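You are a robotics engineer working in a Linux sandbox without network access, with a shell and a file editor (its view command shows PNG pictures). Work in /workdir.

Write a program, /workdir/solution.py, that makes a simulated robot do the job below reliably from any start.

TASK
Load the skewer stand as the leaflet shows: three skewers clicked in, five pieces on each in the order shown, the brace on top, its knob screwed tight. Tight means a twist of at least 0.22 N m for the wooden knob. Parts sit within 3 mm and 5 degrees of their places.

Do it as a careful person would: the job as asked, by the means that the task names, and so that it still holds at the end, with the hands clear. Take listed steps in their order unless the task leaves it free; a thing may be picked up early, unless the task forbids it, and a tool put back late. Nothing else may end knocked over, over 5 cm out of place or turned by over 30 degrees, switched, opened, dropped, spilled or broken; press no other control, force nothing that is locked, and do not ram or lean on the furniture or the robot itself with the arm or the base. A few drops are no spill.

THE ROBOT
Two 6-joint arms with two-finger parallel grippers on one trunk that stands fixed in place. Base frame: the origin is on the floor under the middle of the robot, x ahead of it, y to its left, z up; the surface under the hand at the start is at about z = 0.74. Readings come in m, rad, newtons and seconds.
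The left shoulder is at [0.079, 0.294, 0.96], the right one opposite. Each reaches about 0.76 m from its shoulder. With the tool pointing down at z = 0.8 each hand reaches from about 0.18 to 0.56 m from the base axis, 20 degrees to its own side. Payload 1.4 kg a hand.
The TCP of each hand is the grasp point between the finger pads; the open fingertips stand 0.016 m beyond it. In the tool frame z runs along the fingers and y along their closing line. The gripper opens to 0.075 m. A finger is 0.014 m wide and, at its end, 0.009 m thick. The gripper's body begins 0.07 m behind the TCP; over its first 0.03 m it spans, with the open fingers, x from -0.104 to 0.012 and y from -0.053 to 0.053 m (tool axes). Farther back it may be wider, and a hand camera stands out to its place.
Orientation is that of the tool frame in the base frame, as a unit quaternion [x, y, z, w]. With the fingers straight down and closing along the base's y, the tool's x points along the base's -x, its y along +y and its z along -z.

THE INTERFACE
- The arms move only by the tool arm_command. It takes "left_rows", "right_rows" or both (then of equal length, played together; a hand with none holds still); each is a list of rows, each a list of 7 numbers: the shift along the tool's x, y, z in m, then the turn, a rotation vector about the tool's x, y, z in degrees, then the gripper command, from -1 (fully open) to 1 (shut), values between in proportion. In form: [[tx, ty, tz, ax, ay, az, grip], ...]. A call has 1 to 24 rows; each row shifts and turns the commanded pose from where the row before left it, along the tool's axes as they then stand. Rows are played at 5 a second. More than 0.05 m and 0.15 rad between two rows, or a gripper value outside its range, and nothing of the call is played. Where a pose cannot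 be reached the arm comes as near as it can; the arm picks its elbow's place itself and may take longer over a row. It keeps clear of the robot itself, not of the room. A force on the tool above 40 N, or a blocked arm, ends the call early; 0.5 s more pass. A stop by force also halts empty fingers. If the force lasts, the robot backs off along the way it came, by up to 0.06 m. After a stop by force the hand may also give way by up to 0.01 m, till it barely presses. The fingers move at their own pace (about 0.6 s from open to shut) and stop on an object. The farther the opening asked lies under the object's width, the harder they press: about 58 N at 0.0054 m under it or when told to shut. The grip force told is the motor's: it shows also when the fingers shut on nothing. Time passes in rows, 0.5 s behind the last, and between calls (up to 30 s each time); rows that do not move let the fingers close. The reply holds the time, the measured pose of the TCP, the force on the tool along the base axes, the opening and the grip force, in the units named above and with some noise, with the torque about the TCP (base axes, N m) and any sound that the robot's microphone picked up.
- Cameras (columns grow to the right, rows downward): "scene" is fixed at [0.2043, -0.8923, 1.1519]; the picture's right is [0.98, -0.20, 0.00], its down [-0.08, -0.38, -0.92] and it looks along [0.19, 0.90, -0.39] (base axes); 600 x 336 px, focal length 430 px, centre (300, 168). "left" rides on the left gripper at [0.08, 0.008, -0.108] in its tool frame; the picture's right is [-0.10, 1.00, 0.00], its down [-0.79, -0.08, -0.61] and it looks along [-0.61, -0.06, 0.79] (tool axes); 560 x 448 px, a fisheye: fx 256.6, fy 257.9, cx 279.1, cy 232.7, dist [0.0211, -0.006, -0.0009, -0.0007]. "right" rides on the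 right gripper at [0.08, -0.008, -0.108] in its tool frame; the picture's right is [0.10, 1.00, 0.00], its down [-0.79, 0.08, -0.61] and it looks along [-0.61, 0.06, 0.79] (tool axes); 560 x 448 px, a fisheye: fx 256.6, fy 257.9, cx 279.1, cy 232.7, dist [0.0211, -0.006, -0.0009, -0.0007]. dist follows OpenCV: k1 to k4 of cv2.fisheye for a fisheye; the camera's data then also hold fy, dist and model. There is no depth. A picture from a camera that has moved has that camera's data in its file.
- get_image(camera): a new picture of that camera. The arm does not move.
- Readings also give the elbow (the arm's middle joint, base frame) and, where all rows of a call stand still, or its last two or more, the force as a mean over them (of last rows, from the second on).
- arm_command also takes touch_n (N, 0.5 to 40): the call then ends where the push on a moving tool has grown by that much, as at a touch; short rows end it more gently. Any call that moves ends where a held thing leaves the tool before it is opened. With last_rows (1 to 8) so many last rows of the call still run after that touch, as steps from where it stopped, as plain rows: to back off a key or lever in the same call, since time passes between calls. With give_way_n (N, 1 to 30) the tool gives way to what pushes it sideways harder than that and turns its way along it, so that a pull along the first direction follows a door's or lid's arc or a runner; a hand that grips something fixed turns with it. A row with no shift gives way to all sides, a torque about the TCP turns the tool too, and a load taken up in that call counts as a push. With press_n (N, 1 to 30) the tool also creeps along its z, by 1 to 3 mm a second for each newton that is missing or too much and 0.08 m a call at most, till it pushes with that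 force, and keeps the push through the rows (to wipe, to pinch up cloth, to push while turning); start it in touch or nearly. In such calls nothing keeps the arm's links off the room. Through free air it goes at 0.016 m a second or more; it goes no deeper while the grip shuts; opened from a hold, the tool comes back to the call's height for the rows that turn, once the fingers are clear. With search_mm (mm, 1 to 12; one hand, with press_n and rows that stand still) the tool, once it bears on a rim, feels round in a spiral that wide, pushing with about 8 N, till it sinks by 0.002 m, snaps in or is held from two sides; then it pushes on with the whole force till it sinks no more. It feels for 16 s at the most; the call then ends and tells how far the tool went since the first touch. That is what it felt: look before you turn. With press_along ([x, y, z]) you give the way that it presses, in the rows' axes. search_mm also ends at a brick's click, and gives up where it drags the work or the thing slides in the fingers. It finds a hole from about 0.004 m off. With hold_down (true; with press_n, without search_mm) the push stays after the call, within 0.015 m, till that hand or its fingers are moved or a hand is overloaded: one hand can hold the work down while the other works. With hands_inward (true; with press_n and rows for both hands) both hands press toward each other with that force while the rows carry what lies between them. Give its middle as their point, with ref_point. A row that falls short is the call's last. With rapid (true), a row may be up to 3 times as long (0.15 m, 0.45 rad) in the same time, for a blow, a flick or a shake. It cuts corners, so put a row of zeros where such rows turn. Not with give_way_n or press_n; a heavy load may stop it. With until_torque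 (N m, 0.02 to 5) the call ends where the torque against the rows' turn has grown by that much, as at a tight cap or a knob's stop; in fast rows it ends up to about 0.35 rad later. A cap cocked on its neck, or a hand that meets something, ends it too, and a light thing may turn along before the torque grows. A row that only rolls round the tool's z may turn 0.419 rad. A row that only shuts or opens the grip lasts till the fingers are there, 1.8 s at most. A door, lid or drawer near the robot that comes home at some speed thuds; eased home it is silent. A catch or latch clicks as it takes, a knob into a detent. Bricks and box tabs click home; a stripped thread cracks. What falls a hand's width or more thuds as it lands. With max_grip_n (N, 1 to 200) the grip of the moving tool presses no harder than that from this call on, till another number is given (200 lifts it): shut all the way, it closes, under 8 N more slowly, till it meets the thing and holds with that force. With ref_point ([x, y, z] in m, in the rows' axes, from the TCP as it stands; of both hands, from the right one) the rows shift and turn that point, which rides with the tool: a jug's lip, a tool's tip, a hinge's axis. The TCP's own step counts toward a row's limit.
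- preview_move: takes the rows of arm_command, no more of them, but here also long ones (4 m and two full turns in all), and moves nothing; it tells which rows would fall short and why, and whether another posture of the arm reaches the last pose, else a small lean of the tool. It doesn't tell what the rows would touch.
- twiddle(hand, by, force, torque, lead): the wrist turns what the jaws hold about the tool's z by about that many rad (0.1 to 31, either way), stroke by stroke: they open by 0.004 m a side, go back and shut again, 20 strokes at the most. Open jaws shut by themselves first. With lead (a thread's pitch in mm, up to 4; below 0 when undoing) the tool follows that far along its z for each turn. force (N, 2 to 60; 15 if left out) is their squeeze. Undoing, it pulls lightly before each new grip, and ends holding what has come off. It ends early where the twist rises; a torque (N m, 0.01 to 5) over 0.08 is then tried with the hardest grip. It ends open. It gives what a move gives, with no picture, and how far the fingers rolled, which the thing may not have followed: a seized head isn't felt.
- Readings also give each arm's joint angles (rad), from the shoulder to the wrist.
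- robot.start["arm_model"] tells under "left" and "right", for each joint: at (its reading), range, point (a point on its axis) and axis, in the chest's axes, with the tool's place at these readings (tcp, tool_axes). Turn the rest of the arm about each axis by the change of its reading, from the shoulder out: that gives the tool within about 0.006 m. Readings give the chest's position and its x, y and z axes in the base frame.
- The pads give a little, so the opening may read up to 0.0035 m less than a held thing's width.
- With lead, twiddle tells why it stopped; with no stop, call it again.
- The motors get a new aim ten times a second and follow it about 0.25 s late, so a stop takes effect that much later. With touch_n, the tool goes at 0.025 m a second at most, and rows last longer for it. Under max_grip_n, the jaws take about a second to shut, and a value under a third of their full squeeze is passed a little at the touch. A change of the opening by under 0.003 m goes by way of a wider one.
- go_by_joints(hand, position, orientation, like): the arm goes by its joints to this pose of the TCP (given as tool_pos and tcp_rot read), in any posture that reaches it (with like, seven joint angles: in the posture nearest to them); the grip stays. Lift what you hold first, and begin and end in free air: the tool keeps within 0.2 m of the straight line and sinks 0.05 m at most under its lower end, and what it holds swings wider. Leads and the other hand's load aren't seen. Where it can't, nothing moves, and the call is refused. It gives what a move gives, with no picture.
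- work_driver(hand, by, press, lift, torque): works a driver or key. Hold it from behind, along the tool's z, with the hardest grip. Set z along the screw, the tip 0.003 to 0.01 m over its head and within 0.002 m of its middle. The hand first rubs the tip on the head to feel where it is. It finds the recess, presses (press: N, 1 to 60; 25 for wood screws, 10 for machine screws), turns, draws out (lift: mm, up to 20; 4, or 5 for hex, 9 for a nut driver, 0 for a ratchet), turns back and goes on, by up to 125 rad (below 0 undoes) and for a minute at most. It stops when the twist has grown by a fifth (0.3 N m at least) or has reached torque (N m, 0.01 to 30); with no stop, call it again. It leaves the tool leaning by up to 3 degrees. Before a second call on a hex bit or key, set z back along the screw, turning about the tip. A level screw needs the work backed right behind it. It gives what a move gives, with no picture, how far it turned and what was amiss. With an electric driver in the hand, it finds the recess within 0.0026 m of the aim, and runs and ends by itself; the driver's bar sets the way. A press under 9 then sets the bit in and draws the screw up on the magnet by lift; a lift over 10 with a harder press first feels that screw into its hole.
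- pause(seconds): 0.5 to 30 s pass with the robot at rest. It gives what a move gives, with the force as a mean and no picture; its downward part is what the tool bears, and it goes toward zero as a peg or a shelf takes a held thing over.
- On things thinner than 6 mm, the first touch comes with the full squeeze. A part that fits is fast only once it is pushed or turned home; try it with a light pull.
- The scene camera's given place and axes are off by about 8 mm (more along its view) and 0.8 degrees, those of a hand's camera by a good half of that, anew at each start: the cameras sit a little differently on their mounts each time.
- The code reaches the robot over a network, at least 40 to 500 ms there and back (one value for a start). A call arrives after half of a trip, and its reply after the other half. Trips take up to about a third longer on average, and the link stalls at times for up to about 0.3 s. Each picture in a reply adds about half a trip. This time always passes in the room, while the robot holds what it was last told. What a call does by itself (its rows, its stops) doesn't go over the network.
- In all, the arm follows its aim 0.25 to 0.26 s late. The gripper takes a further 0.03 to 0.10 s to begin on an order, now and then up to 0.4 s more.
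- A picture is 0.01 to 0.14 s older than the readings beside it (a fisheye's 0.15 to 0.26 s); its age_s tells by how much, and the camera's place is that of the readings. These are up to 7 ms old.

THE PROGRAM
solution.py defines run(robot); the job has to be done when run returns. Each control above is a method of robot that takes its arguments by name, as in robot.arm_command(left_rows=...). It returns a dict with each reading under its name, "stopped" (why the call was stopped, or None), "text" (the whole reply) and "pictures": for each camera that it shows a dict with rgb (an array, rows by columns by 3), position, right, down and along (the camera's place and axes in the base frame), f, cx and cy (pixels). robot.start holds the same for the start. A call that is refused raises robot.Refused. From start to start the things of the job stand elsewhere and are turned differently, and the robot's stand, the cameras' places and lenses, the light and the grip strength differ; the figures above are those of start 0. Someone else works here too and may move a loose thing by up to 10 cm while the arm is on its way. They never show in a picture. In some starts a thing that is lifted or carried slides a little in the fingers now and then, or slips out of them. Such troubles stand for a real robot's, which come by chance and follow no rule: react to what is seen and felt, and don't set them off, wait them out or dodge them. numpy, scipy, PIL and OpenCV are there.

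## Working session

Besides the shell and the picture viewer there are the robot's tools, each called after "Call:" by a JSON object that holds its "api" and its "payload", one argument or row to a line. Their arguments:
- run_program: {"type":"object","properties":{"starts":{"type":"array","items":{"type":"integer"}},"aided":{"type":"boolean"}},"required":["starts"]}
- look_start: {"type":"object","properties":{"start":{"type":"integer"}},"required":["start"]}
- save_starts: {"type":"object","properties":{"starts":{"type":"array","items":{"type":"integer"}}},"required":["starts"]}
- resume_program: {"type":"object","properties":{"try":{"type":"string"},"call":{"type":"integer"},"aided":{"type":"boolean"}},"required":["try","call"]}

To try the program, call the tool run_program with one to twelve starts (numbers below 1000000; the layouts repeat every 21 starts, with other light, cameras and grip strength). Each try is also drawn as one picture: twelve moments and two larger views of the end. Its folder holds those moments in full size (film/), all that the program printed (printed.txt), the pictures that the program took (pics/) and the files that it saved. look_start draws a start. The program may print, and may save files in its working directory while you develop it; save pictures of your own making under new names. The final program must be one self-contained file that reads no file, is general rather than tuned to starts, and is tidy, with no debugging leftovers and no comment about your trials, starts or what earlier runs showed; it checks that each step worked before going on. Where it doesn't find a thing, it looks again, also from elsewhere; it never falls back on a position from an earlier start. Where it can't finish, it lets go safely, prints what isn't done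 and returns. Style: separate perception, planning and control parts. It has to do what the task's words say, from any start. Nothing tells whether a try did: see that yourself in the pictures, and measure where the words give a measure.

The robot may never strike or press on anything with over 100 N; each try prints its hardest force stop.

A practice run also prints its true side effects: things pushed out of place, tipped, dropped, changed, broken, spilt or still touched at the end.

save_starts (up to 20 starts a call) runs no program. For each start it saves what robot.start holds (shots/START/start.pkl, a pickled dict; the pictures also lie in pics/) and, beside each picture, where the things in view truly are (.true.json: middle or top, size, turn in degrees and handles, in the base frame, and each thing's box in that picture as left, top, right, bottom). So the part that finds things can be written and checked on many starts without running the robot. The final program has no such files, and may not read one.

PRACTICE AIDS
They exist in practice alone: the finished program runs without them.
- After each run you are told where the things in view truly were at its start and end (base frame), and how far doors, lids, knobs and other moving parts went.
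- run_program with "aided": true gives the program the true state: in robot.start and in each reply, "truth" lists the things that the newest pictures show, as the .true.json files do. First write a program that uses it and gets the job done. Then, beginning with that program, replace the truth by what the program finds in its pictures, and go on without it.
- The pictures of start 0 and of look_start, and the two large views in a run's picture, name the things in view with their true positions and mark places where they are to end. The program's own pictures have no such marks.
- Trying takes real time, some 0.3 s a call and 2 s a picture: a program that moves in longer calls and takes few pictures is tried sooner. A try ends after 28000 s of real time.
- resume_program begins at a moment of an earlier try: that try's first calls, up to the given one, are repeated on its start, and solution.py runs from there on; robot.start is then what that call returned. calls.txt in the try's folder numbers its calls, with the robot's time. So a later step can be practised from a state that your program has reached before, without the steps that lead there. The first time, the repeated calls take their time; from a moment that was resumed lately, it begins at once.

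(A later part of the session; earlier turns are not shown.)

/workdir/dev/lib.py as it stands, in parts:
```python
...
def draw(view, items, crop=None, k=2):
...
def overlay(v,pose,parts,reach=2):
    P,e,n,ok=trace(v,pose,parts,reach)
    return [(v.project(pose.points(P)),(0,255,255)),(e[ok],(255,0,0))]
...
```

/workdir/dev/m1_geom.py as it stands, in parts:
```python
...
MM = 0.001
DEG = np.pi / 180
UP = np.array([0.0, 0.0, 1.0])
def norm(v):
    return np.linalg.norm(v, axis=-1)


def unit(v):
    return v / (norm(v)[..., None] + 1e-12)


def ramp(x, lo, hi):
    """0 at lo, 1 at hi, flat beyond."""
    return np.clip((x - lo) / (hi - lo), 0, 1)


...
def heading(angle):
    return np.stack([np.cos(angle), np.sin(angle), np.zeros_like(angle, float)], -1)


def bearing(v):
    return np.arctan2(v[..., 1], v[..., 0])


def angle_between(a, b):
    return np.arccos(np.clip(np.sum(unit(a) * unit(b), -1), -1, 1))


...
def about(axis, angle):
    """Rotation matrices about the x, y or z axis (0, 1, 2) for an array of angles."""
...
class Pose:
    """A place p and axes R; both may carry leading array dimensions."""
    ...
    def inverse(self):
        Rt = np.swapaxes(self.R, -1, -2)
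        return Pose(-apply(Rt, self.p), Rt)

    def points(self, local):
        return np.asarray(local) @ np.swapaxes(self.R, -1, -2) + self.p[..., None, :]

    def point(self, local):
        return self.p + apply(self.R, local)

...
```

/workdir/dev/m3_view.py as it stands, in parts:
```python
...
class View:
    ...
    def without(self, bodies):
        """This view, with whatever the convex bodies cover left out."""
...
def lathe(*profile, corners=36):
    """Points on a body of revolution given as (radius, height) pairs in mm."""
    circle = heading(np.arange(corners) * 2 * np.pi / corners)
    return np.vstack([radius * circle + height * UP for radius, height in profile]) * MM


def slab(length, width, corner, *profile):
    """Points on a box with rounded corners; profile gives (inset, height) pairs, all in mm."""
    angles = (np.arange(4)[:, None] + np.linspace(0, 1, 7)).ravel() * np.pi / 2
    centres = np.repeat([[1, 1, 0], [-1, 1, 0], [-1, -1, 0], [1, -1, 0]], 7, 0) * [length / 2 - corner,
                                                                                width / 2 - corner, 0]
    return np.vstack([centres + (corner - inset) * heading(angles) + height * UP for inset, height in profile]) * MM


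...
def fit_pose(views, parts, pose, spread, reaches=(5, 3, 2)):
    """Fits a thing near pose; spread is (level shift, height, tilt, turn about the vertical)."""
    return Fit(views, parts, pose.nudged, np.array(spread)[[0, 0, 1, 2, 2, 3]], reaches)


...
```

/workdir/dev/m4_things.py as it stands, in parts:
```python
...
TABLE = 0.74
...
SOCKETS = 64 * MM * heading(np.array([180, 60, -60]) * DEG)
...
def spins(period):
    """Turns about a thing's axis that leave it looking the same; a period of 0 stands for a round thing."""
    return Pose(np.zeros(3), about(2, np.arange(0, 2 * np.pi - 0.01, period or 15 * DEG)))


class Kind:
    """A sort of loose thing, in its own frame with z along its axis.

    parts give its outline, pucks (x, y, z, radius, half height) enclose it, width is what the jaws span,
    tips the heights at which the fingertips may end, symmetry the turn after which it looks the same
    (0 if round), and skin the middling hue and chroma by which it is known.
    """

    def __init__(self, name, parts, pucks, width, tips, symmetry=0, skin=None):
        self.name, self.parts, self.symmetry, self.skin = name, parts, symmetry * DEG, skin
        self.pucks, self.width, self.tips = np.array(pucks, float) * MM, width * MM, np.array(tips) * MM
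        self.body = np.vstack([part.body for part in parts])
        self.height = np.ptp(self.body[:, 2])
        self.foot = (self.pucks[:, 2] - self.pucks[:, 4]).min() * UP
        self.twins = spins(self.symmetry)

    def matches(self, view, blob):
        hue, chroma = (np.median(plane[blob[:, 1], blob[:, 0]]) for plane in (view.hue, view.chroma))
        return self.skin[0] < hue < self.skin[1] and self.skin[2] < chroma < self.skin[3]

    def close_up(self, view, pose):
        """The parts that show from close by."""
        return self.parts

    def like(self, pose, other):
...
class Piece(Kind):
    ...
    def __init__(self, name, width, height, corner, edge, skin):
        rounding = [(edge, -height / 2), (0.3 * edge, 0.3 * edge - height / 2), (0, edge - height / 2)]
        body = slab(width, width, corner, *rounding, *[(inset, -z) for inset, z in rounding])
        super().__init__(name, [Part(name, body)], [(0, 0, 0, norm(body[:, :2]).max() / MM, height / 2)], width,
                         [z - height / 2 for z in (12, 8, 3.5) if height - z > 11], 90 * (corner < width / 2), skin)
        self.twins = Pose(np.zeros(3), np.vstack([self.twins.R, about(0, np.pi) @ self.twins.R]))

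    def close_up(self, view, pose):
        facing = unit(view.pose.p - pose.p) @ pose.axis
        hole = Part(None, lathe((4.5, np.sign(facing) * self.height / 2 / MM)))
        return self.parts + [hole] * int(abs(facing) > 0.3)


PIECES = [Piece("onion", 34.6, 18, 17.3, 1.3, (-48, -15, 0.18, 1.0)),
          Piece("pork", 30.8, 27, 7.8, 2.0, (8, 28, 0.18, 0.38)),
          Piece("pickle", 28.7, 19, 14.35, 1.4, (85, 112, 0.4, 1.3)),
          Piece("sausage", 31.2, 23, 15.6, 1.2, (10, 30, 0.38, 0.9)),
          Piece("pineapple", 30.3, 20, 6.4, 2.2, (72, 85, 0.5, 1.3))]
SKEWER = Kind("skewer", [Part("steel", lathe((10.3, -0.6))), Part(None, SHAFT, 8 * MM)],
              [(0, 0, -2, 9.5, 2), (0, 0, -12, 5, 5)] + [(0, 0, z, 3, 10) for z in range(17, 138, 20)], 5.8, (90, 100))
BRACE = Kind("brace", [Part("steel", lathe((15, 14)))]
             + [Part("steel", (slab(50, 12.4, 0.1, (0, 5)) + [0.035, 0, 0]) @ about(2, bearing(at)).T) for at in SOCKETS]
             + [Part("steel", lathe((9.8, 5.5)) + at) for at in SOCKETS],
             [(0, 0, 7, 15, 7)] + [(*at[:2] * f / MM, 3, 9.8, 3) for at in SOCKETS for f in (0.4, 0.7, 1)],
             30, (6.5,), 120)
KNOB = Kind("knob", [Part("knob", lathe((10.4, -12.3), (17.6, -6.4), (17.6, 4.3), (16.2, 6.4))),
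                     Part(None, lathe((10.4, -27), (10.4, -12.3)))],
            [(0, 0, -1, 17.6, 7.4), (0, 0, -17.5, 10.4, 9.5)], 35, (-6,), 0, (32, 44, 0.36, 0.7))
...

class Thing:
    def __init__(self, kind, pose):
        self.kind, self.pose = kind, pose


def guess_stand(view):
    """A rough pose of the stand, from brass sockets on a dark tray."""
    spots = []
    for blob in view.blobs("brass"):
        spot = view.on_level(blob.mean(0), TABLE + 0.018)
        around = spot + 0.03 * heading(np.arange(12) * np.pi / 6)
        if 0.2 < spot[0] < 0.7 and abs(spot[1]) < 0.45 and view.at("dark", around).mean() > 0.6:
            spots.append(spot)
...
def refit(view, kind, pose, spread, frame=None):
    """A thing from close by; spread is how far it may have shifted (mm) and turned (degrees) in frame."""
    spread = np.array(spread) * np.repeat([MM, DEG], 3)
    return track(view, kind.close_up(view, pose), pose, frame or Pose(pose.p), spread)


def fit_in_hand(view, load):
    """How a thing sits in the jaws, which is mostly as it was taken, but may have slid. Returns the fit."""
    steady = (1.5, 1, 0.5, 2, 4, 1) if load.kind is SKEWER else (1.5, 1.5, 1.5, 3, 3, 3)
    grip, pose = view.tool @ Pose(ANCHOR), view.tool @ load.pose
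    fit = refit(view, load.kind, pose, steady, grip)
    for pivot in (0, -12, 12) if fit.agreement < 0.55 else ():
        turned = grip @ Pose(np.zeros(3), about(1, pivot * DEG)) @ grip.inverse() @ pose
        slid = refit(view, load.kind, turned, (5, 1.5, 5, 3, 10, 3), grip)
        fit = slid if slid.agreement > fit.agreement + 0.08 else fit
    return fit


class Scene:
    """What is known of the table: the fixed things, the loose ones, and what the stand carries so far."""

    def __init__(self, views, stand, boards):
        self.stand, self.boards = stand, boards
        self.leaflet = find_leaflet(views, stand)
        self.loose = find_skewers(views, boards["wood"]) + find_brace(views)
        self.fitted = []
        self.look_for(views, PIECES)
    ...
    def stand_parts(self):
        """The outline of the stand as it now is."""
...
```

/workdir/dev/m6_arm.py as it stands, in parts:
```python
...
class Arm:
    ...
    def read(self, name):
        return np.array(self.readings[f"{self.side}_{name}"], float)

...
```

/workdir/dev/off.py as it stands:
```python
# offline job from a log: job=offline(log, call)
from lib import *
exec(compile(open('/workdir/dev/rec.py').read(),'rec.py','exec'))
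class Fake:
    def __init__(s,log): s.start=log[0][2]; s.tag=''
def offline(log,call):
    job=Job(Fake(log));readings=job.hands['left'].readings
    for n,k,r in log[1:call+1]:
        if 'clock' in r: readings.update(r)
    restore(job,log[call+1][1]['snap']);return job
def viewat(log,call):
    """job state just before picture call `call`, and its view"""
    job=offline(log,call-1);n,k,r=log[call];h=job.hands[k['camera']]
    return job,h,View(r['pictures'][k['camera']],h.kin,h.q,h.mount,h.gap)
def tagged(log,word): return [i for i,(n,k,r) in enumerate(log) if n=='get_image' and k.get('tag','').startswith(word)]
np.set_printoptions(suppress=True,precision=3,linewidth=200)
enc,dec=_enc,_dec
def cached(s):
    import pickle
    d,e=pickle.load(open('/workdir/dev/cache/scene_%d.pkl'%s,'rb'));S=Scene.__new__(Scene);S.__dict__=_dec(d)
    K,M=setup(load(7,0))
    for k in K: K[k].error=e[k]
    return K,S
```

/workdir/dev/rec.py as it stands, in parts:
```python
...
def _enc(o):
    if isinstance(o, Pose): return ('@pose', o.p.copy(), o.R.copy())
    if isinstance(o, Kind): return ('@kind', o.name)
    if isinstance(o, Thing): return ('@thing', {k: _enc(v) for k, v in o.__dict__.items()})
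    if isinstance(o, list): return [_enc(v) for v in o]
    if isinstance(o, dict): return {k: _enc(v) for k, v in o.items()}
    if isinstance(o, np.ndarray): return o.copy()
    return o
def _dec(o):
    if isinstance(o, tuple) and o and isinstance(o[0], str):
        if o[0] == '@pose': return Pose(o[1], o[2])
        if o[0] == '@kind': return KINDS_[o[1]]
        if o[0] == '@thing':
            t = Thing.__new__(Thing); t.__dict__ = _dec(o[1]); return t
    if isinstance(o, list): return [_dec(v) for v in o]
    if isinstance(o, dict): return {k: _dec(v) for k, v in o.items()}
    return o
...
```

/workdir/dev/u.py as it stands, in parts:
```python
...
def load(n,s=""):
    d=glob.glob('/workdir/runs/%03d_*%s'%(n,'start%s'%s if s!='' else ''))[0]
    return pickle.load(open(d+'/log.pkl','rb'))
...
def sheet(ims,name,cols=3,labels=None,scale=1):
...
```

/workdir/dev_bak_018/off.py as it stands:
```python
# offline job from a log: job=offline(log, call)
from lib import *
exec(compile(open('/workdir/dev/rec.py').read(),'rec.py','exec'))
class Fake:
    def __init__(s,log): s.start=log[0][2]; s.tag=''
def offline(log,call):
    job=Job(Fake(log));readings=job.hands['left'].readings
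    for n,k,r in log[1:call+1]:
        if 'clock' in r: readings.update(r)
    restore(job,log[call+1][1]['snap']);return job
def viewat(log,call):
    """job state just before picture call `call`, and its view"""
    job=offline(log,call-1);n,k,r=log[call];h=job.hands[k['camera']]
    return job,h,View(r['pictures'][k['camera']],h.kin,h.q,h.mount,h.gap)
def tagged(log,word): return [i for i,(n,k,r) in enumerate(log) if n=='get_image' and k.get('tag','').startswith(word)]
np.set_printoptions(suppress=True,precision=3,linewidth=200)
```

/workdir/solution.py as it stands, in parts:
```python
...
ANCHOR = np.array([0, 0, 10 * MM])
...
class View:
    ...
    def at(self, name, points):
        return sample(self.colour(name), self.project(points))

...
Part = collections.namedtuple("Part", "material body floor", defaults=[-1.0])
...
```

View /workdir/v/a.png

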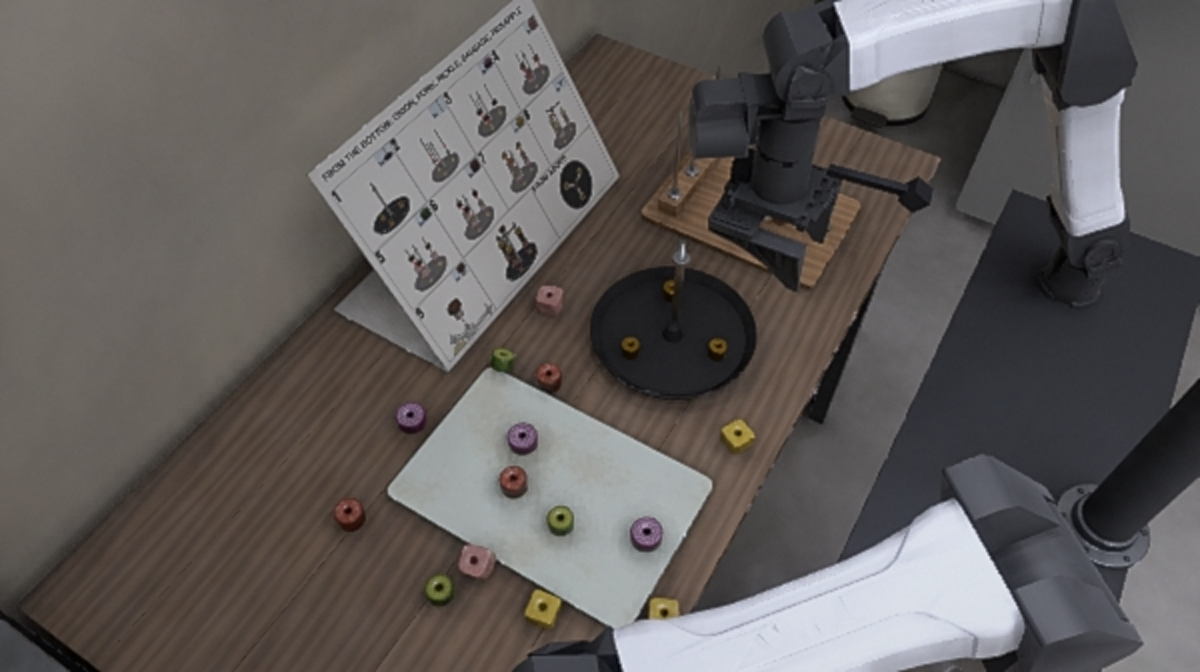

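```bash
cd /workdir/dev; python - <<'EOF'
s=open('m4_things.py').read()
def rep(a,b,cnt=1):
    global s
    assert s.count(a)>=1,a
    s=s.replace(a,b)
rep('''    parts give its outline, pucks (x, y, z, radius, half height) enclose it, width is what the jaws span,
    tips the heights at which the fingertips may end, symmetry the turn after which it looks the same
    (0 if round), and skin the middling hue and chroma by which it is known.
    """

    def __init__(self, name, parts, pucks, width, tips, symmetry=0, skin=None):
        self.name, self.parts, self.symmetry, self.skin = name, parts, symmetry * DEG, skin
        self.pucks, self.width, self.tips = np.array(pucks, float) * MM, width * MM, np.array(tips) * MM
        self.body = np.vstack([part.body for part in parts])
        self.height = np.ptp(self.body[:, 2])
        self.foot = (self.pucks[:, 2] - self.pucks[:, 4]).min() * UP
        self.twins = spins(self.symmetry)
''','''    parts give its outline and holes what shows besides from close by, pucks (x, y, z, radius, half height)
    enclose it, width is what the jaws span, tips the heights at which the fingertips may end, symmetry the turn
    after which it looks the same (0 if round), and skin the middling hue and chroma by which it is known.
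    It can be gripped alike in each of the attitudes in sides, at the cost in skews.
    """

    def __init__(self, name, parts, pucks, width, tips, symmetry=0, skin=None, holes=()):
        self.name, self.parts, self.holes, self.symmetry, self.skin = name, parts, list(holes), symmetry * DEG, skin
        self.pucks, self.width, self.tips = np.array(pucks, float) * MM, width * MM, np.array(tips) * MM
        self.body = np.vstack([part.body for part in parts])
        self.height = np.ptp(self.body[:, 2])
        self.foot = (self.pucks[:, 2] - self.pucks[:, 4]).min() * UP
        self.opening = self.width + 14 * MM
        self.twins = self.sides = spins(self.symmetry)
        self.skews = 0.0
''')
rep('''        """The parts that show from close by."""
        return self.parts
''','''        """The parts that show from close by."""
        return self.parts + self.holes
''')
rep('''        self.twins = Pose(np.zeros(3), np.vstack([self.twins.R, about(0, np.pi) @ self.twins.R]))
''','''        self.twins, self.sides = (Pose(np.zeros(3), np.vstack([R, about(0, np.pi) @ R])) for R in (self.twins.R, spins(0).R))
        spans = np.ptp(self.sides.inverse().points(body)[..., 1], axis=-1)
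        self.skews = 3 * ramp(spans - self.width, 0.5 * MM, 6.5 * MM)
        self.opening = max(self.opening, spans.max() + 10 * MM)
''')
rep('''BRACE = Kind("brace", [Part("steel", lathe((15, 14)))]
             + [Part("steel", (slab(50, 12.4, 0.1, (0, 5)) + [0.035, 0, 0]) @ about(2, bearing(at)).T) for at in SOCKETS]
             + [Part("steel", lathe((9.8, 5.5)) + at) for at in SOCKETS],
             [(0, 0, 7, 15, 7)] + [(*at[:2] * f / MM, 3, 9.8, 3) for at in SOCKETS for f in (0.4, 0.7, 1)],
             30, (6.5,), 120)
''','''BRACE_ARM = slab(44, 12.7, 0.1, (0, 5.1)) + [0.035, 0, 0]
BRACE = Kind("brace", [Part("steel", lathe((15.1, 14.2)))]
             + [Part("steel", BRACE_ARM @ about(2, bearing(at)).T) for at in SOCKETS]
             + [Part("steel", lathe((10.25, 5.9)) + at) for at in SOCKETS],
             [(0, 0, 7, 15, 7)] + [(*at[:2] * f / MM, 3, 9.8, 3) for at in SOCKETS for f in (0.4, 0.7, 1)],
             29, (6.5,), 120,
             holes=[Part(None, lathe((4.7, 14.21)))] + [Part(None, lathe((4.3, 5.91)) + at) for at in SOCKETS])
''')
rep('''class Thing:
    def __init__(self, kind, pose):
        self.kind, self.pose = kind, pose
''','''class Thing:
    def __init__(self, kind, pose):
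        self.kind, self.pose = kind, pose


class Load(Thing):
    """A thing in the jaws: its pose in the tool frame, that pose as it was taken, and whether it has bumped since."""

    def __init__(self, kind, pose, bumped=False):
        super().__init__(kind, pose)
        self.taken, self.bumped = pose, bumped
''')
a=s.index('def fit_in_hand');b=s.index('class Scene')
s=s[:a]+'''def fit_in_hand(view, load):
    """How a thing sits in the jaws: mostly as it was taken, but it may slide down, and pivot in a bump."""
    tool, pose = view.tool, view.tool @ load.taken
    across = unit(np.cross(tool.R[:, 1], pose.axis))
    grip = Pose(tool.point(ANCHOR), np.transpose([across, np.cross(pose.axis, across), pose.axis]))
    steady = (1.5, 1.5, 3, 3, 3, 6)
    if load.kind is SKEWER:
        steady = (1.2, 1, 1.5, 2, 3, 1) if load.bumped else (1.2, 1, 5, 2, 0.7, 1)
    fit = refit(view, load.kind, pose, steady, grip)
    for pivot, drop in ((0, 8), (-12, 0), (12, 0), (-25, 0), (25, 0)) if fit.agreement < 0.55 else ():
        shifted = grip @ Pose(-drop * MM * UP, about(1, pivot * DEG)) @ grip.inverse() @ pose
        slid = refit(view, load.kind, shifted, (3, 1.5, 5, 3, 8, 10), grip)
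        fit = slid if slid.agreement > fit.agreement + 0.08 else fit
    return fit


'''+s[b:]
open('m4_things.py','w').write(s)
s=open('rec.py').read()
rep("if isinstance(o, Thing): return ('@thing', ","if isinstance(o, Thing): return ('@thing', ")
rep("t = Thing.__new__(Thing); t.__dict__ = _dec(o[1]); return t","t = Thing.__new__(Load if 'taken' in o[1] else Thing); t.__dict__ = _dec(o[1]); return t")
open('rec.py','w').write(s)
EOF
cat > t29.py <<'EOF'
# in-hand fits against the truth (aided logs)
from off import *
import sys
res={}
for r,s in eval(sys.argv[1]):
  log=load(r,s);taken=None;lastat=None;ats=tagged(log,'at ')
  for c in tagged(log,'over'):
    job,h,v=viewat(log,c);S=job.scene;kind=h.load.kind
    ca=max(a for a in ats if a<c)
    if ca!=lastat: lastat=ca;taken=getattr(h.load,'taken',h.load.pose);n=0
    n+=1
    if n>3 or kind in (KNOB,): continue
    f=fit_in_hand(v,Load(kind,taken))
    if kind is SKEWER: print(c,'skewer',f.x[:3]/MM,f.x[3:]/DEG,'%.2f'%f.agreement);continue
    T=log[c][2]['truth'];c0=[t for t in T if kind.name in t['name']]
    if not c0: continue
    got=min(c0,key=lambda t:norm(np.array(t['centre'])-h.tool.p))
    if norm(np.array(got['centre'])-h.tool.p)>0.05: continue
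    st=np.array([t['centre'] for t in T if 'stand' in t['name']][0])*[1,1,0]+[0,0,TABLE]
    vv=v.without([(v.tool@taken).points(p.body) for p in kind.parts])
    g=fit_pose([vv],S.stand_parts(),S.stand,(4*MM,3*MM,0.5*DEG,1*DEG),(8,4,2,2))
    ctr=np.array(got['centre'])
    if kind is BRACE: ctr=ctr-0.016*heading(np.array((got['yaw']-90)*DEG))-0.007*UP
    true=g.pose.point(ctr-st);ahead=unit((true-v.pose.p)*[1,1,0]);e=(f.pose.p-true)/MM;e=np.array([e@ahead,e@np.cross(ahead,UP),e[2]])
    e0=((v.tool@taken).p-true)/MM
    print(c,kind.name[:6].ljust(6),h.side[0],'tilt %2d'%(angle_between(h.tool.axis,-UP)/DEG),'err',e.round(1),'taken err',np.round([e0@ahead,e0@np.cross(ahead,UP),e0[2]],1),'agree %.2f'%f.agreement,'lean %.0f true %s'%(angle_between(f.pose.axis,UP)/DEG,got['tilt']))
    res.setdefault(kind.name,[]).append(e)
for k,e in res.items(): print(k,np.mean(e,0).round(1),np.std(e,0).round(1))
EOF
python t29.py "[(18,7),(18,0)]" | cut -c1-140
```

```text
34 skewer [-0.333  0.284 -5.168] [-0.343  0.345 -0.072] 0.80
43 skewer [-0.146  0.066 -5.985] [-0.099  0.336 -0.108] 0.78
50 skewer [-0.561  0.087 -6.427] [-0.126  0.496 -0.091] 0.78
83 skewer [-1.061 -0.01   1.875] [-0.114  0.291  0.083] 0.74
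89 skewer [-0.997 -0.009  1.626] [-0.081  0.258  0.065] 0.74
106 skewer [-0.982  0.13   0.247] [-0.03   0.275  0.062] 0.84
111 skewer [-0.819  0.244  0.064] [-0.084  0.241  0.049] 0.79
133 onion  l tilt 30 err [-0.9 -1.1  0.4] taken err [ 2.1 -1.2  0.8] agree 0.79 lean 5 true 4
140 onion  l tilt 35 err [ 0.  -0.6  0.3] taken err [ 2.5 -0.9  0.8] agree 0.86 lean 3 true 2
170 onion  r tilt 17 err [ 0.5 -0.1 -0.2] taken err [ 0.8  0.1 -0.8] agree 0.82 lean 2 true 1
173 onion  r tilt 17 err [ 0.8 -0.3 -1.4] taken err [ 0.9 -0.  -1.8] agree 0.84 lean 0 true 1
189 onion  l tilt 37 err [ 2.2  0.3 -0.8] taken err [ 5.5 -0.8  0.3] agree 0.83 lean 1 true 1
192 onion  l tilt 39 err [ 1.5  0.1 -0.2] taken err [ 4.6 -1.   1.1] agree 0.82 lean 0 true 1
208 pork   l tilt 31 err [ 1.3 -0.3 -0.2] taken err [ 1.5 -0.9  1. ] agree 0.76 lean 0 true 1
216 pork   l tilt 30 err [ 1.   1.1 -0.1] taken err [1.6 0.1 1. ] agree 0.69 lean 1 true 2
232 pork   r tilt 39 err [-0.5  0.9 -0.5] taken err [0.8 0.1 0.7] agree 0.75 lean 10 true 1
238 pork   r tilt 49 err [-1.4  0.3  0.1] taken err [-1.1  0.1  0.2] agree 0.74 lean 10 true 11
240 pork   r tilt 39 err [-0.7  1.3 -1.3] taken err [-0.1  0.   0.1] agree 0.74 lean 9 true 1
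263 pork   l tilt 42 err [ 1.5 -0.1 -1. ] taken err [ 0.5 -0.5 -0.9] agree 0.90 lean 2 true 3
268 pork   l tilt 41 err [ 1.1  0.2 -0.8] taken err [ 0.2 -0.1 -0.7] agree 0.90 lean 1 true 2
284 pickle l tilt 38 err [-0.2  0.8  0.7] taken err [-1.6  0.3  2.9] agree 0.75 lean 3 true 1
288 pickle l tilt 42 err [-1.  -0.   0.8] taken err [-2.1 -0.4  2.8] agree 0.79 lean 1 true 3
302 pickle l tilt 32 err [-1.2 -0.4  0.5] taken err [-1.3 -0.7 -0.6] agree 0.89 lean 1 true 1
304 pickle l tilt 33 err [-2.1  0.2  0.4] taken err [-2.1 -0.  -0.7] agree 0.91 lean 0 true 1
322 pickle r tilt 47 err [-1.3 -1.   0.1] taken err [-2.3 -0.5 -2. ] agree 0.92 lean 2 true 3
326 pickle r tilt 46 err [-0.5 -1.1  0.4] taken err [-1.5 -0.2 -1.8] agree 0.84 lean 2 true 2
343 sausag r tilt 24 err [ 1.2  0.5 -1.3] taken err [ 1.6  0.7 -0.6] agree 0.79 lean 1 true 2
346 sausag r tilt 26 err [ 2.2 -0.4 -1.3] taken err [ 2.2  0.  -0.3] agree 0.79 lean 1 true 1
361 sausag r tilt 25 err [ 0.4 -0.6 -1.1] taken err [-0.3 -0.6 -1.2] agree 0.80 lean 1 true 1
364 sausag r tilt 24 err [ 0.5 -0.2 -0.6] taken err [-0.5 -0.4 -0.6] agree 0.76 lean 0 true 2
380 sausag l tilt 46 err [ 1.3  0.7 -0.1] taken err [ 2.2  0.  -3.8] agree 0.94 lean 2 true 2
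383 sausag l tilt 46 err [ 1.3 -0.4 -0.6] taken err [ 2.1 -1.  -4.2] agree 0.94 lean 1 true 2
386 sausag l tilt 46 err [ 3.1  0.4 -0.3] taken err [ 3.7 -0.2 -3.8] agree 0.90 lean 1 true 1
422 pineap l tilt 41 err [-3.8  0.3  1.3] taken err [-3.1  0.1 -1.2] agree 0.91 lean 1 true 3
424 pineap l tilt 41 err [-6.9  0.4  1. ] taken err [-6.5  0.  -1.5] agree 0.87 lean 1 true 4
428 pineap l tilt 42 err [-6.5 -0.1  1.8] taken err [-6.5 -0.2 -0.5] agree 0.91 lean 2 true 4
472 pineap l tilt 52 err [-1.9  1.   0.7] taken err [-2.4  1.1  0.8] agree 0.95 lean 2 true 2
477 pineap l tilt 50 err [-1.6  0.5  1. ] taken err [-2.1  0.5  1.1] agree 0.96 lean 1 true 1
479 pineap l tilt 51 err [-1.6  0.3  0.4] taken err [-1.9  0.3  0.4] agree 0.96 lean 1 true 1
497 brace  r tilt 18 err [-0.   0.1 -0.5] taken err [0.2 0.1 0.6] agree 0.73 lean 1 true 1
503 brace  r tilt 19 err [-0.5 -0.4 -0.5] taken err [ 0.  -0.4  0.5] agree 0.74 lean 1 true 1
511 brace  r tilt 20 err [-0.2  0.1 -0.5] taken err [-0.2  0.1  0.9] agree 0.72 lean 2 true 2
577 brace  r tilt 18 err [-0.1 -0.5 -0.5] taken err [ 0.  -0.4 -0.8] agree 0.73 lean 1 true 1
582 brace  r tilt 19 err [ 0.6  0.6 -1.2] taken err [ 0.7  0.6 -1.4] agree 0.71 lean 2 true 2
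587 brace  r tilt 19 err [ 0.4  0.2 -0.5] taken err [ 0.6  0.  -0.9] agree 0.70 lean 2 true 2
34 skewer [ 0.671 -0.098  0.965] [ 0.127 -0.065 -0.056] 0.89
37 skewer [0.52  0.013 1.156] [ 0.034 -0.12  -0.044] 0.87
54 skewer [-0.048  0.325 -0.148] [-0.228  0.05  -0.031] 0.83
56 skewer [-0.008  0.187 -0.262] [-0.082  0.051 -0.035] 0.76
76 skewer [0.324 1.036 1.092] [-0.498 -0.109 -0.069] 0.73
84 skewer [0.147 1.002 1.32 ] [-0.553 -0.108  0.004] 0.76
89 skewer [0.572 1.124 0.2  ] [-0.518 -0.174 -0.113] 0.73
130 onion  r tilt 19 err [-0.   0.5 -0.1] taken err [ 0.1  0.6 -1.7] agree 0.72 lean 2 true 1
132 onion  r tilt 18 err [-0.7 -0.3 -0.4] taken err [-0.9  0.2 -1.9] agree 0.76 lean 2 true 1
148 onion  l tilt 33 err [-2.2  1.9  0.1] taken err [-3.  -0.5 -1.5] agree 0.73 lean 9 true 1
150 onion  l tilt 41 err [-2.5  0.7  0.4] taken err [-3.3 -0.6 -1.9] agree 0.80 lean 8 true 9
153 onion  l tilt 41 err [-3.   1.8 -0.3] taken err [-3.3 -0.9 -1.6] agree 0.70 lean 1 true 10
208 onion  l tilt 26 err [ 0.4 -0.4 -0.7] taken err [-0.2 -0.9 -0.5] agree 0.85 lean 1 true 1
210 onion  l tilt 25 err [ 0.7 -0.1 -0. ] taken err [-0.2 -0.6  0.2] agree 0.82 lean 2 true 1
225 pork   l tilt 33 err [ 0.6  0.3 -0.7] taken err [ 2.4 -0.2 -0.3] agree 0.75 lean 1 true 2
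229 pork   l tilt 33 err [ 1.3 -0.  -0.8] taken err [ 2.6 -0.5 -0.3] agree 0.74 lean 0 true 2
243 pork   l tilt 24 err [ 0.8  0.3 -0.4] taken err [-1.4 -0.4 -0.8] agree 0.76 lean 2 true 1
247 pork   l tilt 24 err [ 0.2  0.1 -0.9] taken err [-1.5 -0.2 -1.5] agree 0.66 lean 0 true 1
264 pork   r tilt 42 err [ 1.7  0.2 -1.2] taken err [ 3.7  0.8 -1.7] agree 0.67 lean 1 true 3
267 pork   r tilt 41 err [ 1.9  0.3 -0.8] taken err [ 4.4  1.2 -1.5] agree 0.72 lean 2 true 3
285 pickle l tilt 25 err [-1.5  0.6  0.6] taken err [-1.2  0.1 -3. ] agree 0.87 lean 1 true 0
289 pickle l tilt 24 err [-0.5 -0.1  0.3] taken err [-1.3 -0.3 -2.8] agree 0.86 lean 2 true 1
305 pickle l tilt 24 err [-1.  -0.   0.7] taken err [-1.1 -0.4  0.3] agree 0.89 lean 2 true 1
307 pickle l tilt 23 err [-0.9  0.6  0.6] taken err [-1.   0.2  0.1] agree 0.91 lean 1 true 3
326 pickle r tilt 15 err [-0.5  0.4  0.3] taken err [-0.   0.9  0.8] agree 0.85 lean 1 true 2
332 pickle r tilt 16 err [-0.9 -0.3 -0.1] taken err [-0.3  0.2  0.4] agree 0.87 lean 1 true 1
349 sausag r tilt 23 err [ 1.5  0.  -0.5] taken err [ 1.6  0.7 -1. ] agree 0.75 lean 2 true 2
357 sausag r tilt 24 err [ 1.5 -0.1 -0.9] taken err [ 1.4  0.3 -1.2] agree 0.74 lean 0 true 1
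373 sausag l tilt 24 err [ 1.8  0.  -0.9] taken err [ 3.5 -0.6 -1.2] agree 0.88 lean 1 true 1
377 sausag l tilt 24 err [ 1.3 -0.  -0.6] taken err [ 3.2 -0.7 -1. ] agree 0.90 lean 0 true 2
onion [-0.2  0.2 -0.2] [1.5 0.8 0.5]
pork [ 0.7  0.4 -0.7] [1.  0.5 0.4]
pickle [-1.  -0.   0.4] [0.5 0.6 0.2]
sausage [ 1.5 -0.  -0.7] [0.7 0.4 0.4]
pineapple [-3.7  0.4  1. ] [2.2 0.3 0.5]
brace [ 0.   0.  -0.6] [0.4 0.4 0.2]
```

```bash
cd /workdir/dev; sed -n 406,446p ../runs/018_start7/printed.txt | cut -c1-120; cat > t30.py <<'EOF'
from off import *
import sys
log=load(int(sys.argv[1]),sys.argv[2]);ims=[]
for c in map(int,sys.argv[3:]):
    job,h,v=viewat(log,c);S=job.scene;it=[];vv=v
    if h.load:
        kind=h.load.kind;f=fit_in_hand(v,Load(kind,getattr(h.load,'taken',h.load.pose),getattr(h.load,'bumped',False)))
        vv=v.without([f.pose.points(p.body) for p in kind.parts]);it=overlay(v,f.pose,kind.close_up(v,f.pose))
        print(c,'hand',f.x[:3]/MM,f.x[3:]/DEG,'%.2f'%f.agreement)
    g=fit_pose([vv],S.stand_parts(),S.stand,(4*MM,3*MM,0.5*DEG,1*DEG),(8,4,2,2))
    print(c,'stand',g.x[:3]/MM,g.x[3:]/DEG,'doubt',g.doubt[:3]/MM,'%.2f'%g.agreement)
    ims.append(draw(v,it+overlay(vv,g.pose,S.stand_parts()),None,2)[:,140:980])
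sheet(ims,'a',2)
EOF
python t30.py 18 7 422 424
```

```text
[412 670s] pineapple left [594.16   4.8  750.34] to [470.33 -63.94 871.5 ] cost 0.81 tilt 38 hold 38
    afresh [-0.53  2.77  0.17] tilt 2 agree 0.81 against 0.81
    examine [-0.32  2.54  0.01] tilt 2 agree 0.81
    at [-1.36 -1.51  0.25] [1.59 2.11 1.34] agree 0.59 err [2.43 2.53 0.72]
    gap 29.8 held [ 1.95 -0.62 -0.12]
    in hand [-1.3  -0.23 -2.05] [0.26 0.25 0.17] agree 0.90
    stand [-0.6  -0.18  1.11] [-0.06  0.25  0.01] agree 0.71
    miss [ 2.42 -1.97] height 25.7 lean 0.5
      aim [-0.85 -0.25] twist 0.0 height 14.0
    in hand [ 0.07 -0.12 -0.14] [0.74 0.15 0.29] agree 0.88
    stand [0.62 0.41 0.67] [ 0.01  0.24 -2.05] agree 0.64
    miss [ 2.59 -1.09] height 14.5 lean 0.7
      aim [ 2.59 -1.09] twist 0.0 height 14.5
      aim [-1.43  0.02] twist 0.0 height 15.4
      aim [0.22 0.54] twist 0.0 height 15.4
    in hand [ 0.03 -0.09  0.04] [-0.53 -0.07  0.16] agree 0.92
    stand [ 0.4  -1.14  1.66] [-0.12  0.19 -1.47] agree 0.60
    miss [-0.75 -0.22] height 14.4 lean 1.7
      aim [-0.75 -0.22] twist 0.0 height 14.4
    dipped 0.6 off [0.78 0.69] F [-0.2  0.1 -0.2]
    > 430 stopped in row 2 (left hand): the force on the tool changed by as much as was asked; the commanded pose now li
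    lowered -0.1 of 56.0 off [0.2 1.2] F [-1.4  1.4 -0.5] gap 29.8
    in hand [-0.2   0.09  0.27] [ 0.9   0.03 -0.38] agree 0.94
    stand [ 0.45 -0.15  1.79] [-0.19  0.25  0.38] agree 0.69
    miss [-0.95  0.47] height 18.5 lean 0.3
      aim [1.15 0.09] twist 0.0 height 2.7
      aim [-0.87 -0.79] twist 0.0 height 3.7
      aim [-0.56 -1.72] twist 0.0 height 4.4
      aim [ 0.48 -0.55] twist 0.0 height 3.9
    in hand [ 0.12 -0.   -0.12] [-0.75 -0.37 -0.2 ] agree 0.88
    stand [-0.93 -1.12  1.42] [-0.17  0.38  0.11] agree 0.67
    miss [-0.18 -1.85] height 4.3 lean 0.5
      aim [-0.18 -1.85] twist 0.0 height 4.3
      aim [-1.6   0.49] twist 0.0 height 6.6
      aim [-1.06  0.4 ] twist 0.0 height 6.4
      aim [ 1.87 -1.95] twist 0.0 height 4.2
      aim [ 0.55 -0.13] twist 0.0 height 5.5
    dipped 0.8 off [-0.41  0.01] F [-2.7  1.5  0.7]
    lowered 57.6 of 56.0 off [-1.74  2.87] F [-0.6 -0.6  0.1] gap 29.8
    stand [1.54 0.22 1.26] [-0.01  0.19 -0.54] agree 0.65
    shows 0.89414567
422 hand [-0.638 -0.085  2.505] [0.082 0.419 0.67 ] 0.91
422 stand [-0.601 -0.184  1.114] [-0.061  0.252  0.009] doubt [0.157 0.225 0.173] 0.71
424 hand [-0.249 -0.078  0.111] [-0.169  0.088 -0.473] 0.88
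424 stand [0.618 0.409 0.667] [ 0.007  0.242 -2.046] doubt [0.163 0.232 0.171] 0.64
```

View /workdir/v/a.png

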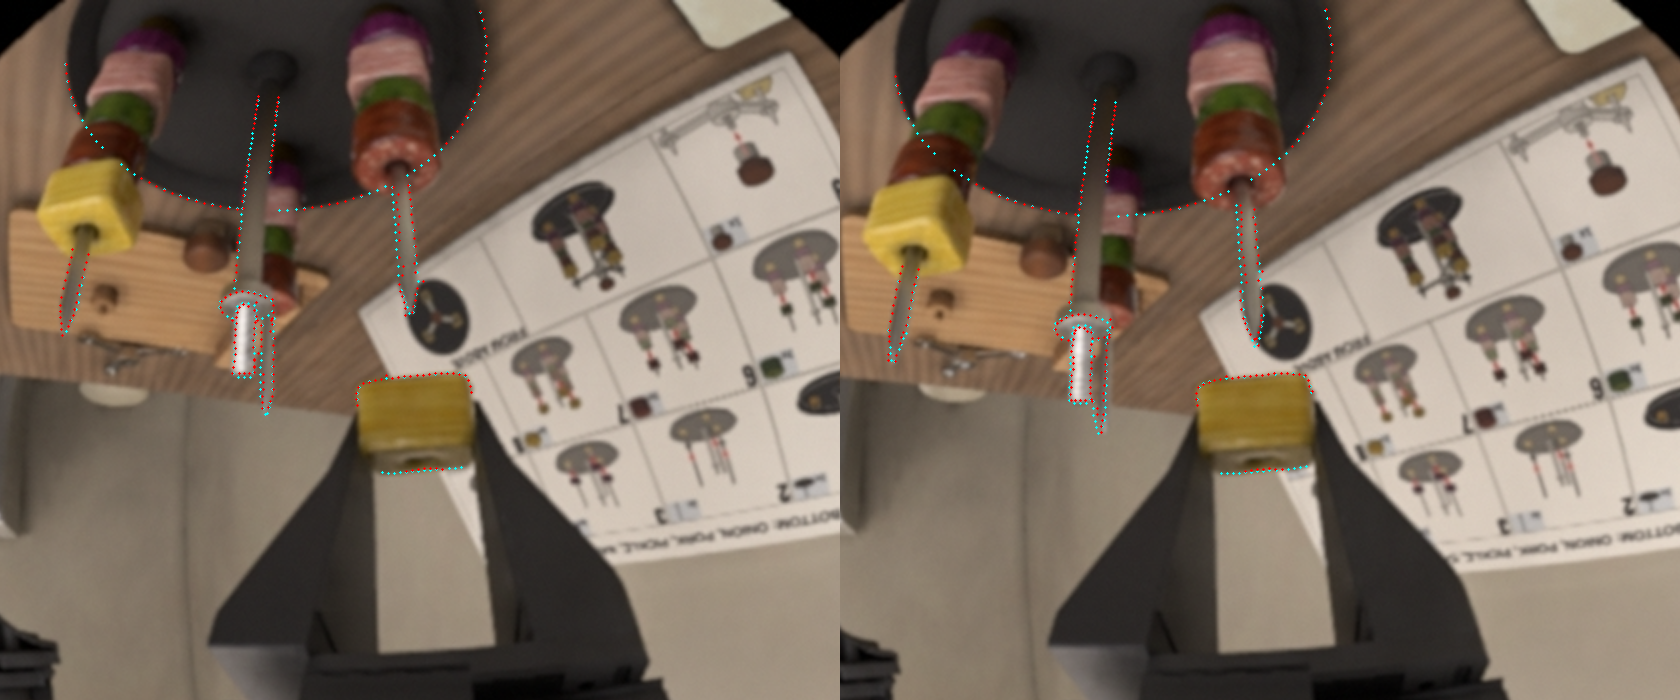

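```bash
cd /workdir/dev; grep -h -E "^\[|gap .* held" ../runs/018_start*/printed.txt | awk '/^\[/{k=$3} /held/{g[k]=g[k]" "$2} END{for(k in g)print k,g[k]}'; cat > t31.py <<'EOF'
# stand fit variants: scatter of yaw, and agreement with in-hand truth
from off import *
import sys
def variant(S,vv,mode):
    parts=S.stand_parts()
    if mode==0: return fit_pose([vv],parts,S.stand,(4*MM,3*MM,0.5*DEG,1*DEG),(8,4,2,2))
    vm=vv.without([S.stand.points(t.pose.points(1.1*t.kind.body)) for t in S.fitted if t.kind in PIECES])
    if mode==1: return fit_pose([vm],parts,S.stand,(4*MM,3*MM,0.5*DEG,1*DEG),(8,4,2,2))
    if mode==2: return fit_pose([vm],parts,S.stand,(4*MM,3*MM,0.2*DEG,0.2*DEG),(8,4,2,2))
    if mode==3: return fit_pose([vm],parts,S.stand,(3*MM,2*MM,0.1*DEG,0.1*DEG),(6,3,2,2))
for r,s in ((18,7),(18,0)):
  log=load(r,s);X={}
  for c in tagged(log,'over'):
    job,h,v=viewat(log,c);S=job.scene;kind=h.load.kind
    if kind not in PIECES: continue
    vv=v.without([(v.tool@h.load.pose).points(p.body) for p in kind.parts])
    for m in range(4):
        g=variant(S,vv,m);X.setdefault(m,[]).append(np.r_[g.x[:3]/MM,g.x[3:]/DEG,g.agreement])
  for m in X: print(s,m,'mean',np.mean(X[m],0).round(2),'sd',np.std(X[m],0).round(2),'maxyaw',abs(np.array(X[m])[:,5]).max().round(2))
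EOF
python t31.py
```

```text
sausage  30.0 30.1 30.3 29.9 30.3
pork  29.5 29.9 29.7 29.8 29.7 29.4
pineapple  29.7 29.8 29.8
brace  27.1 27.0
pickle  27.9 28.1 28.4 28.4 28.3 28.0
onion  34.0 34.2 34.2 34.5 33.8 34.6 34.3
knob  32.7
skewer  5.0 4.9 4.7 4.4 4.7 4.7
7 0 mean [-0.1  -0.82  1.13 -0.26  0.28 -0.05  0.69] sd [1.01 0.92 0.65 0.12 0.14 0.61 0.06] maxyaw 2.05
7 1 mean [-0.04 -0.88  1.   -0.29  0.26 -0.11  0.71] sd [1.06 0.89 0.6  0.13 0.15 0.67 0.08] maxyaw 2.04
7 2 mean [-0.05 -0.74  1.1  -0.25  0.23  0.03  0.72] sd [1.01 0.89 0.65 0.09 0.11 0.19 0.06] maxyaw 0.48
7 3 mean [ 0.06 -0.61  1.13 -0.17  0.17  0.01  0.72] sd [0.98 0.88 0.7  0.08 0.08 0.07 0.05] maxyaw 0.2
0 0 mean [-0.99 -1.98  1.92 -0.23  0.13  0.11  0.78] sd [2.26 1.16 0.89 0.23 0.18 0.27 0.03] maxyaw 0.7
0 1 mean [-0.98 -1.99  1.9  -0.23  0.13  0.1   0.79] sd [2.27 1.16 0.9  0.23 0.17 0.27 0.04] maxyaw 0.72
0 2 mean [-0.98 -1.95  1.93 -0.2   0.13  0.06  0.79] sd [2.24 1.16 0.92 0.22 0.15 0.18 0.04] maxyaw 0.4
0 3 mean [-0.95 -1.87  1.96 -0.14  0.12  0.02  0.78] sd [2.18 1.13 0.99 0.17 0.11 0.1  0.04] maxyaw 0.27
```

```bash
cd /workdir/dev; python - <<'EOF'
s=open('m4_things.py').read()
def rep(a,b):
    global s
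    assert s.count(a)>=1,a
    s=s.replace(a,b)
rep('"onion", 34.6, 18, 17.3','"onion", 34.7, 18, 17.35');rep('"pork", 30.8','"pork", 30.5');rep('"pickle", 28.7, 19, 14.35','"pickle", 29.0, 19, 14.5')
rep('"sausage", 31.2, 23, 15.6','"sausage", 30.8, 23, 15.4');rep('"pineapple", 30.3','"pineapple", 30.7')
open('m4_things.py','w').write(s)
EOF
cat > t32.py <<'EOF'
from off import *
import sys
def v1(view,load,tilt,starts):
    tool, pose = view.tool, view.tool @ load.taken
    across = unit(np.cross(tool.R[:, 1], pose.axis))
    grip = Pose(tool.point(ANCHOR), np.transpose([across, np.cross(pose.axis, across), pose.axis]))
    fits=[refit(view, load.kind, grip @ Pose(np.zeros(3), about(1, p * DEG)) @ grip.inverse() @ pose, (2,1.5,3,3,tilt,6), grip) for p in starts]
    return max(zip(fits,starts),key=lambda f:f[0].agreement-0.002*abs(f[1]))[0]
V={'base':lambda v,l:fit_in_hand(v,l),'t6':lambda v,l:v1(v,l,6,[0]),'multi':lambda v,l:v1(v,l,4,[0,-9,9])}
res={}
for r,s in ((18,7),(18,0)):
  log=load(r,s);taken=None;lastat=None;ats=tagged(log,'at ')
  for c in tagged(log,'over'):
    job,h,v=viewat(log,c);S=job.scene;kind=h.load.kind
    ca=max(a for a in ats if a<c)
    if ca!=lastat: lastat=ca;taken=h.load.pose;n=0
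    n+=1
    if n>2 or kind not in PIECES: continue
    T=log[c][2]['truth'];c0=[t for t in T if kind.name in t['name']]
    got=min(c0,key=lambda t:norm(np.array(t['centre'])-h.tool.p))
    if norm(np.array(got['centre'])-h.tool.p)>0.05: continue
    st=np.array([t['centre'] for t in T if 'stand' in t['name']][0])*[1,1,0]+[0,0,TABLE]
    vv=v.without([(v.tool@taken).points(p.body) for p in kind.parts]+[S.stand.points(t.pose.points(1.1*t.kind.body)) for t in S.fitted if t.kind in PIECES])
    g=fit_pose([vv],S.stand_parts(),S.stand,(4*MM,3*MM,0.2*DEG,0.2*DEG),(8,4,2,2))
    true=g.pose.point(np.array(got['centre'])-st);ahead=unit((true-v.pose.p)*[1,1,0]);row=[]
    for name,fn in V.items():
        f=fn(v,Load(kind,taken));e=(f.pose.p-true)/MM;e=np.array([e@ahead,e@np.cross(ahead,UP),e[2],angle_between(f.pose.axis,UP)/DEG-got['tilt'],f.agreement])
        res.setdefault((name,kind.name),[]).append(e);row.append(e)
    if abs(np.array(row)[:,3]).max()>4 or abs(np.array(row)[:,0]).max()>2.5: print(c,kind.name,got['tilt'],*[r.round(1) for r in row])
for k,e in sorted(res.items()): print(k,np.mean(e,0).round(1),np.std(e,0).round(1))
EOF
python t32.py
```

```text
189 onion 1 [ 2.2  0.3 -0.9  0.3  0.8] [ 1.8  0.2 -0.7  0.5  0.8] [ 2.5  0.3 -1.1  0.2  0.9]
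192 onion 1 [ 1.9  0.1 -0.3 -0.6  0.8] [ 1.1 -0.  -0.  -0.8  0.8] [ 2.8  0.2 -0.7 -0.2  0.9]
232 pork 1 [-1.3  0.8 -0.6  8.7  0.7] [-2.9  1.4 -0.1 10.4  0.8] [-1.3  0.6  0.7 -0.1  0.9]
238 pork 11 [-1.   0.   0.1 -0.9  0.7] [-3.4  1.6 -0.9 -8.3  0.7] [ 1.4 -0.1 -0.4  1.2  0.9]
424 pineapple 4 [-2.8  0.4  0.8 -3.   0.9] [-2.7  0.5  0.7 -3.   0.9] [-2.7  0.4  0.7 -3.   0.9]
148 onion 1 [-2.3  1.8 -0.   8.2  0.7] [-4.8  0.3 -0.3 12.   0.7] [-1.1 -0.6  0.2  1.5  0.8]
150 onion 9 [-4.3  2.6 -0.2 -6.8  0.7] [-5.   2.6 -0.3 -6.2  0.7] [-2.5  0.7  0.4 -0.3  0.9]
264 pork 3 [ 1.1  0.2 -1.1 -2.4  0.7] [-0.3  0.3 -1.7  5.7  0.7] [ 0.8  0.2 -0.9 -2.   0.7]
267 pork 3 [ 1.   0.3 -0.5 -1.2  0.8] [-0.1  0.9 -1.4  6.4  0.7] [ 1.   0.3 -0.5 -1.   0.8]
('base', 'onion') [-0.1  0.2 -0.4  0.5  0.8] [1.7 1.  0.5 3.1 0.1]
('base', 'pickle') [-0.5  0.   0.3 -0.2  0.9] [0.4 0.5 0.3 1.3 0.1]
('base', 'pineapple') [-1.7  0.6  0.6 -1.3  0.9] [0.9 0.2 0.4 1.5 0. ]
('base', 'pork') [ 0.1  0.2 -0.5 -0.2  0.8] [0.7 0.3 0.4 2.8 0.1]
('base', 'sausage') [ 1.  -0.3 -0.2 -0.5  0.8] [0.2 0.4 0.4 0.6 0.1]
('multi', 'onion') [ 0.2 -0.2 -0.3  0.6  0.8] [1.4 0.5 0.7 0.7 0.1]
('multi', 'pickle') [-0.4 -0.   0.3  0.1  0.9] [0.5 0.6 0.3 1.5 0. ]
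('multi', 'pineapple') [-1.3  0.6  0.5 -1.2  0.9] [1.1 0.2 0.5 1.7 0. ]
('multi', 'pork') [-0.   0.1 -0.2 -0.4  0.8] [1.  0.4 0.5 1.  0.1]
('multi', 'sausage') [ 0.9 -0.3 -0.2 -0.5  0.8] [0.3 0.4 0.4 0.7 0.1]
('t6', 'onion') [-0.5  0.  -0.3  0.9  0.8] [2.1 0.9 0.6 3.9 0.1]
('t6', 'pickle') [-0.2 -0.   0.2 -0.1  0.9] [0.4 0.6 0.3 1.3 0. ]
('t6', 'pineapple') [-1.3  0.6  0.5 -1.2  0.9] [1.2 0.2 0.5 1.7 0. ]
('t6', 'pork') [-0.4  0.4 -0.6  0.7  0.8] [1.3 0.6 0.5 4.6 0.1]
('t6', 'sausage') [ 1.  -0.3 -0.2 -0.6  0.8] [0.2 0.4 0.3 0.6 0.1]
```

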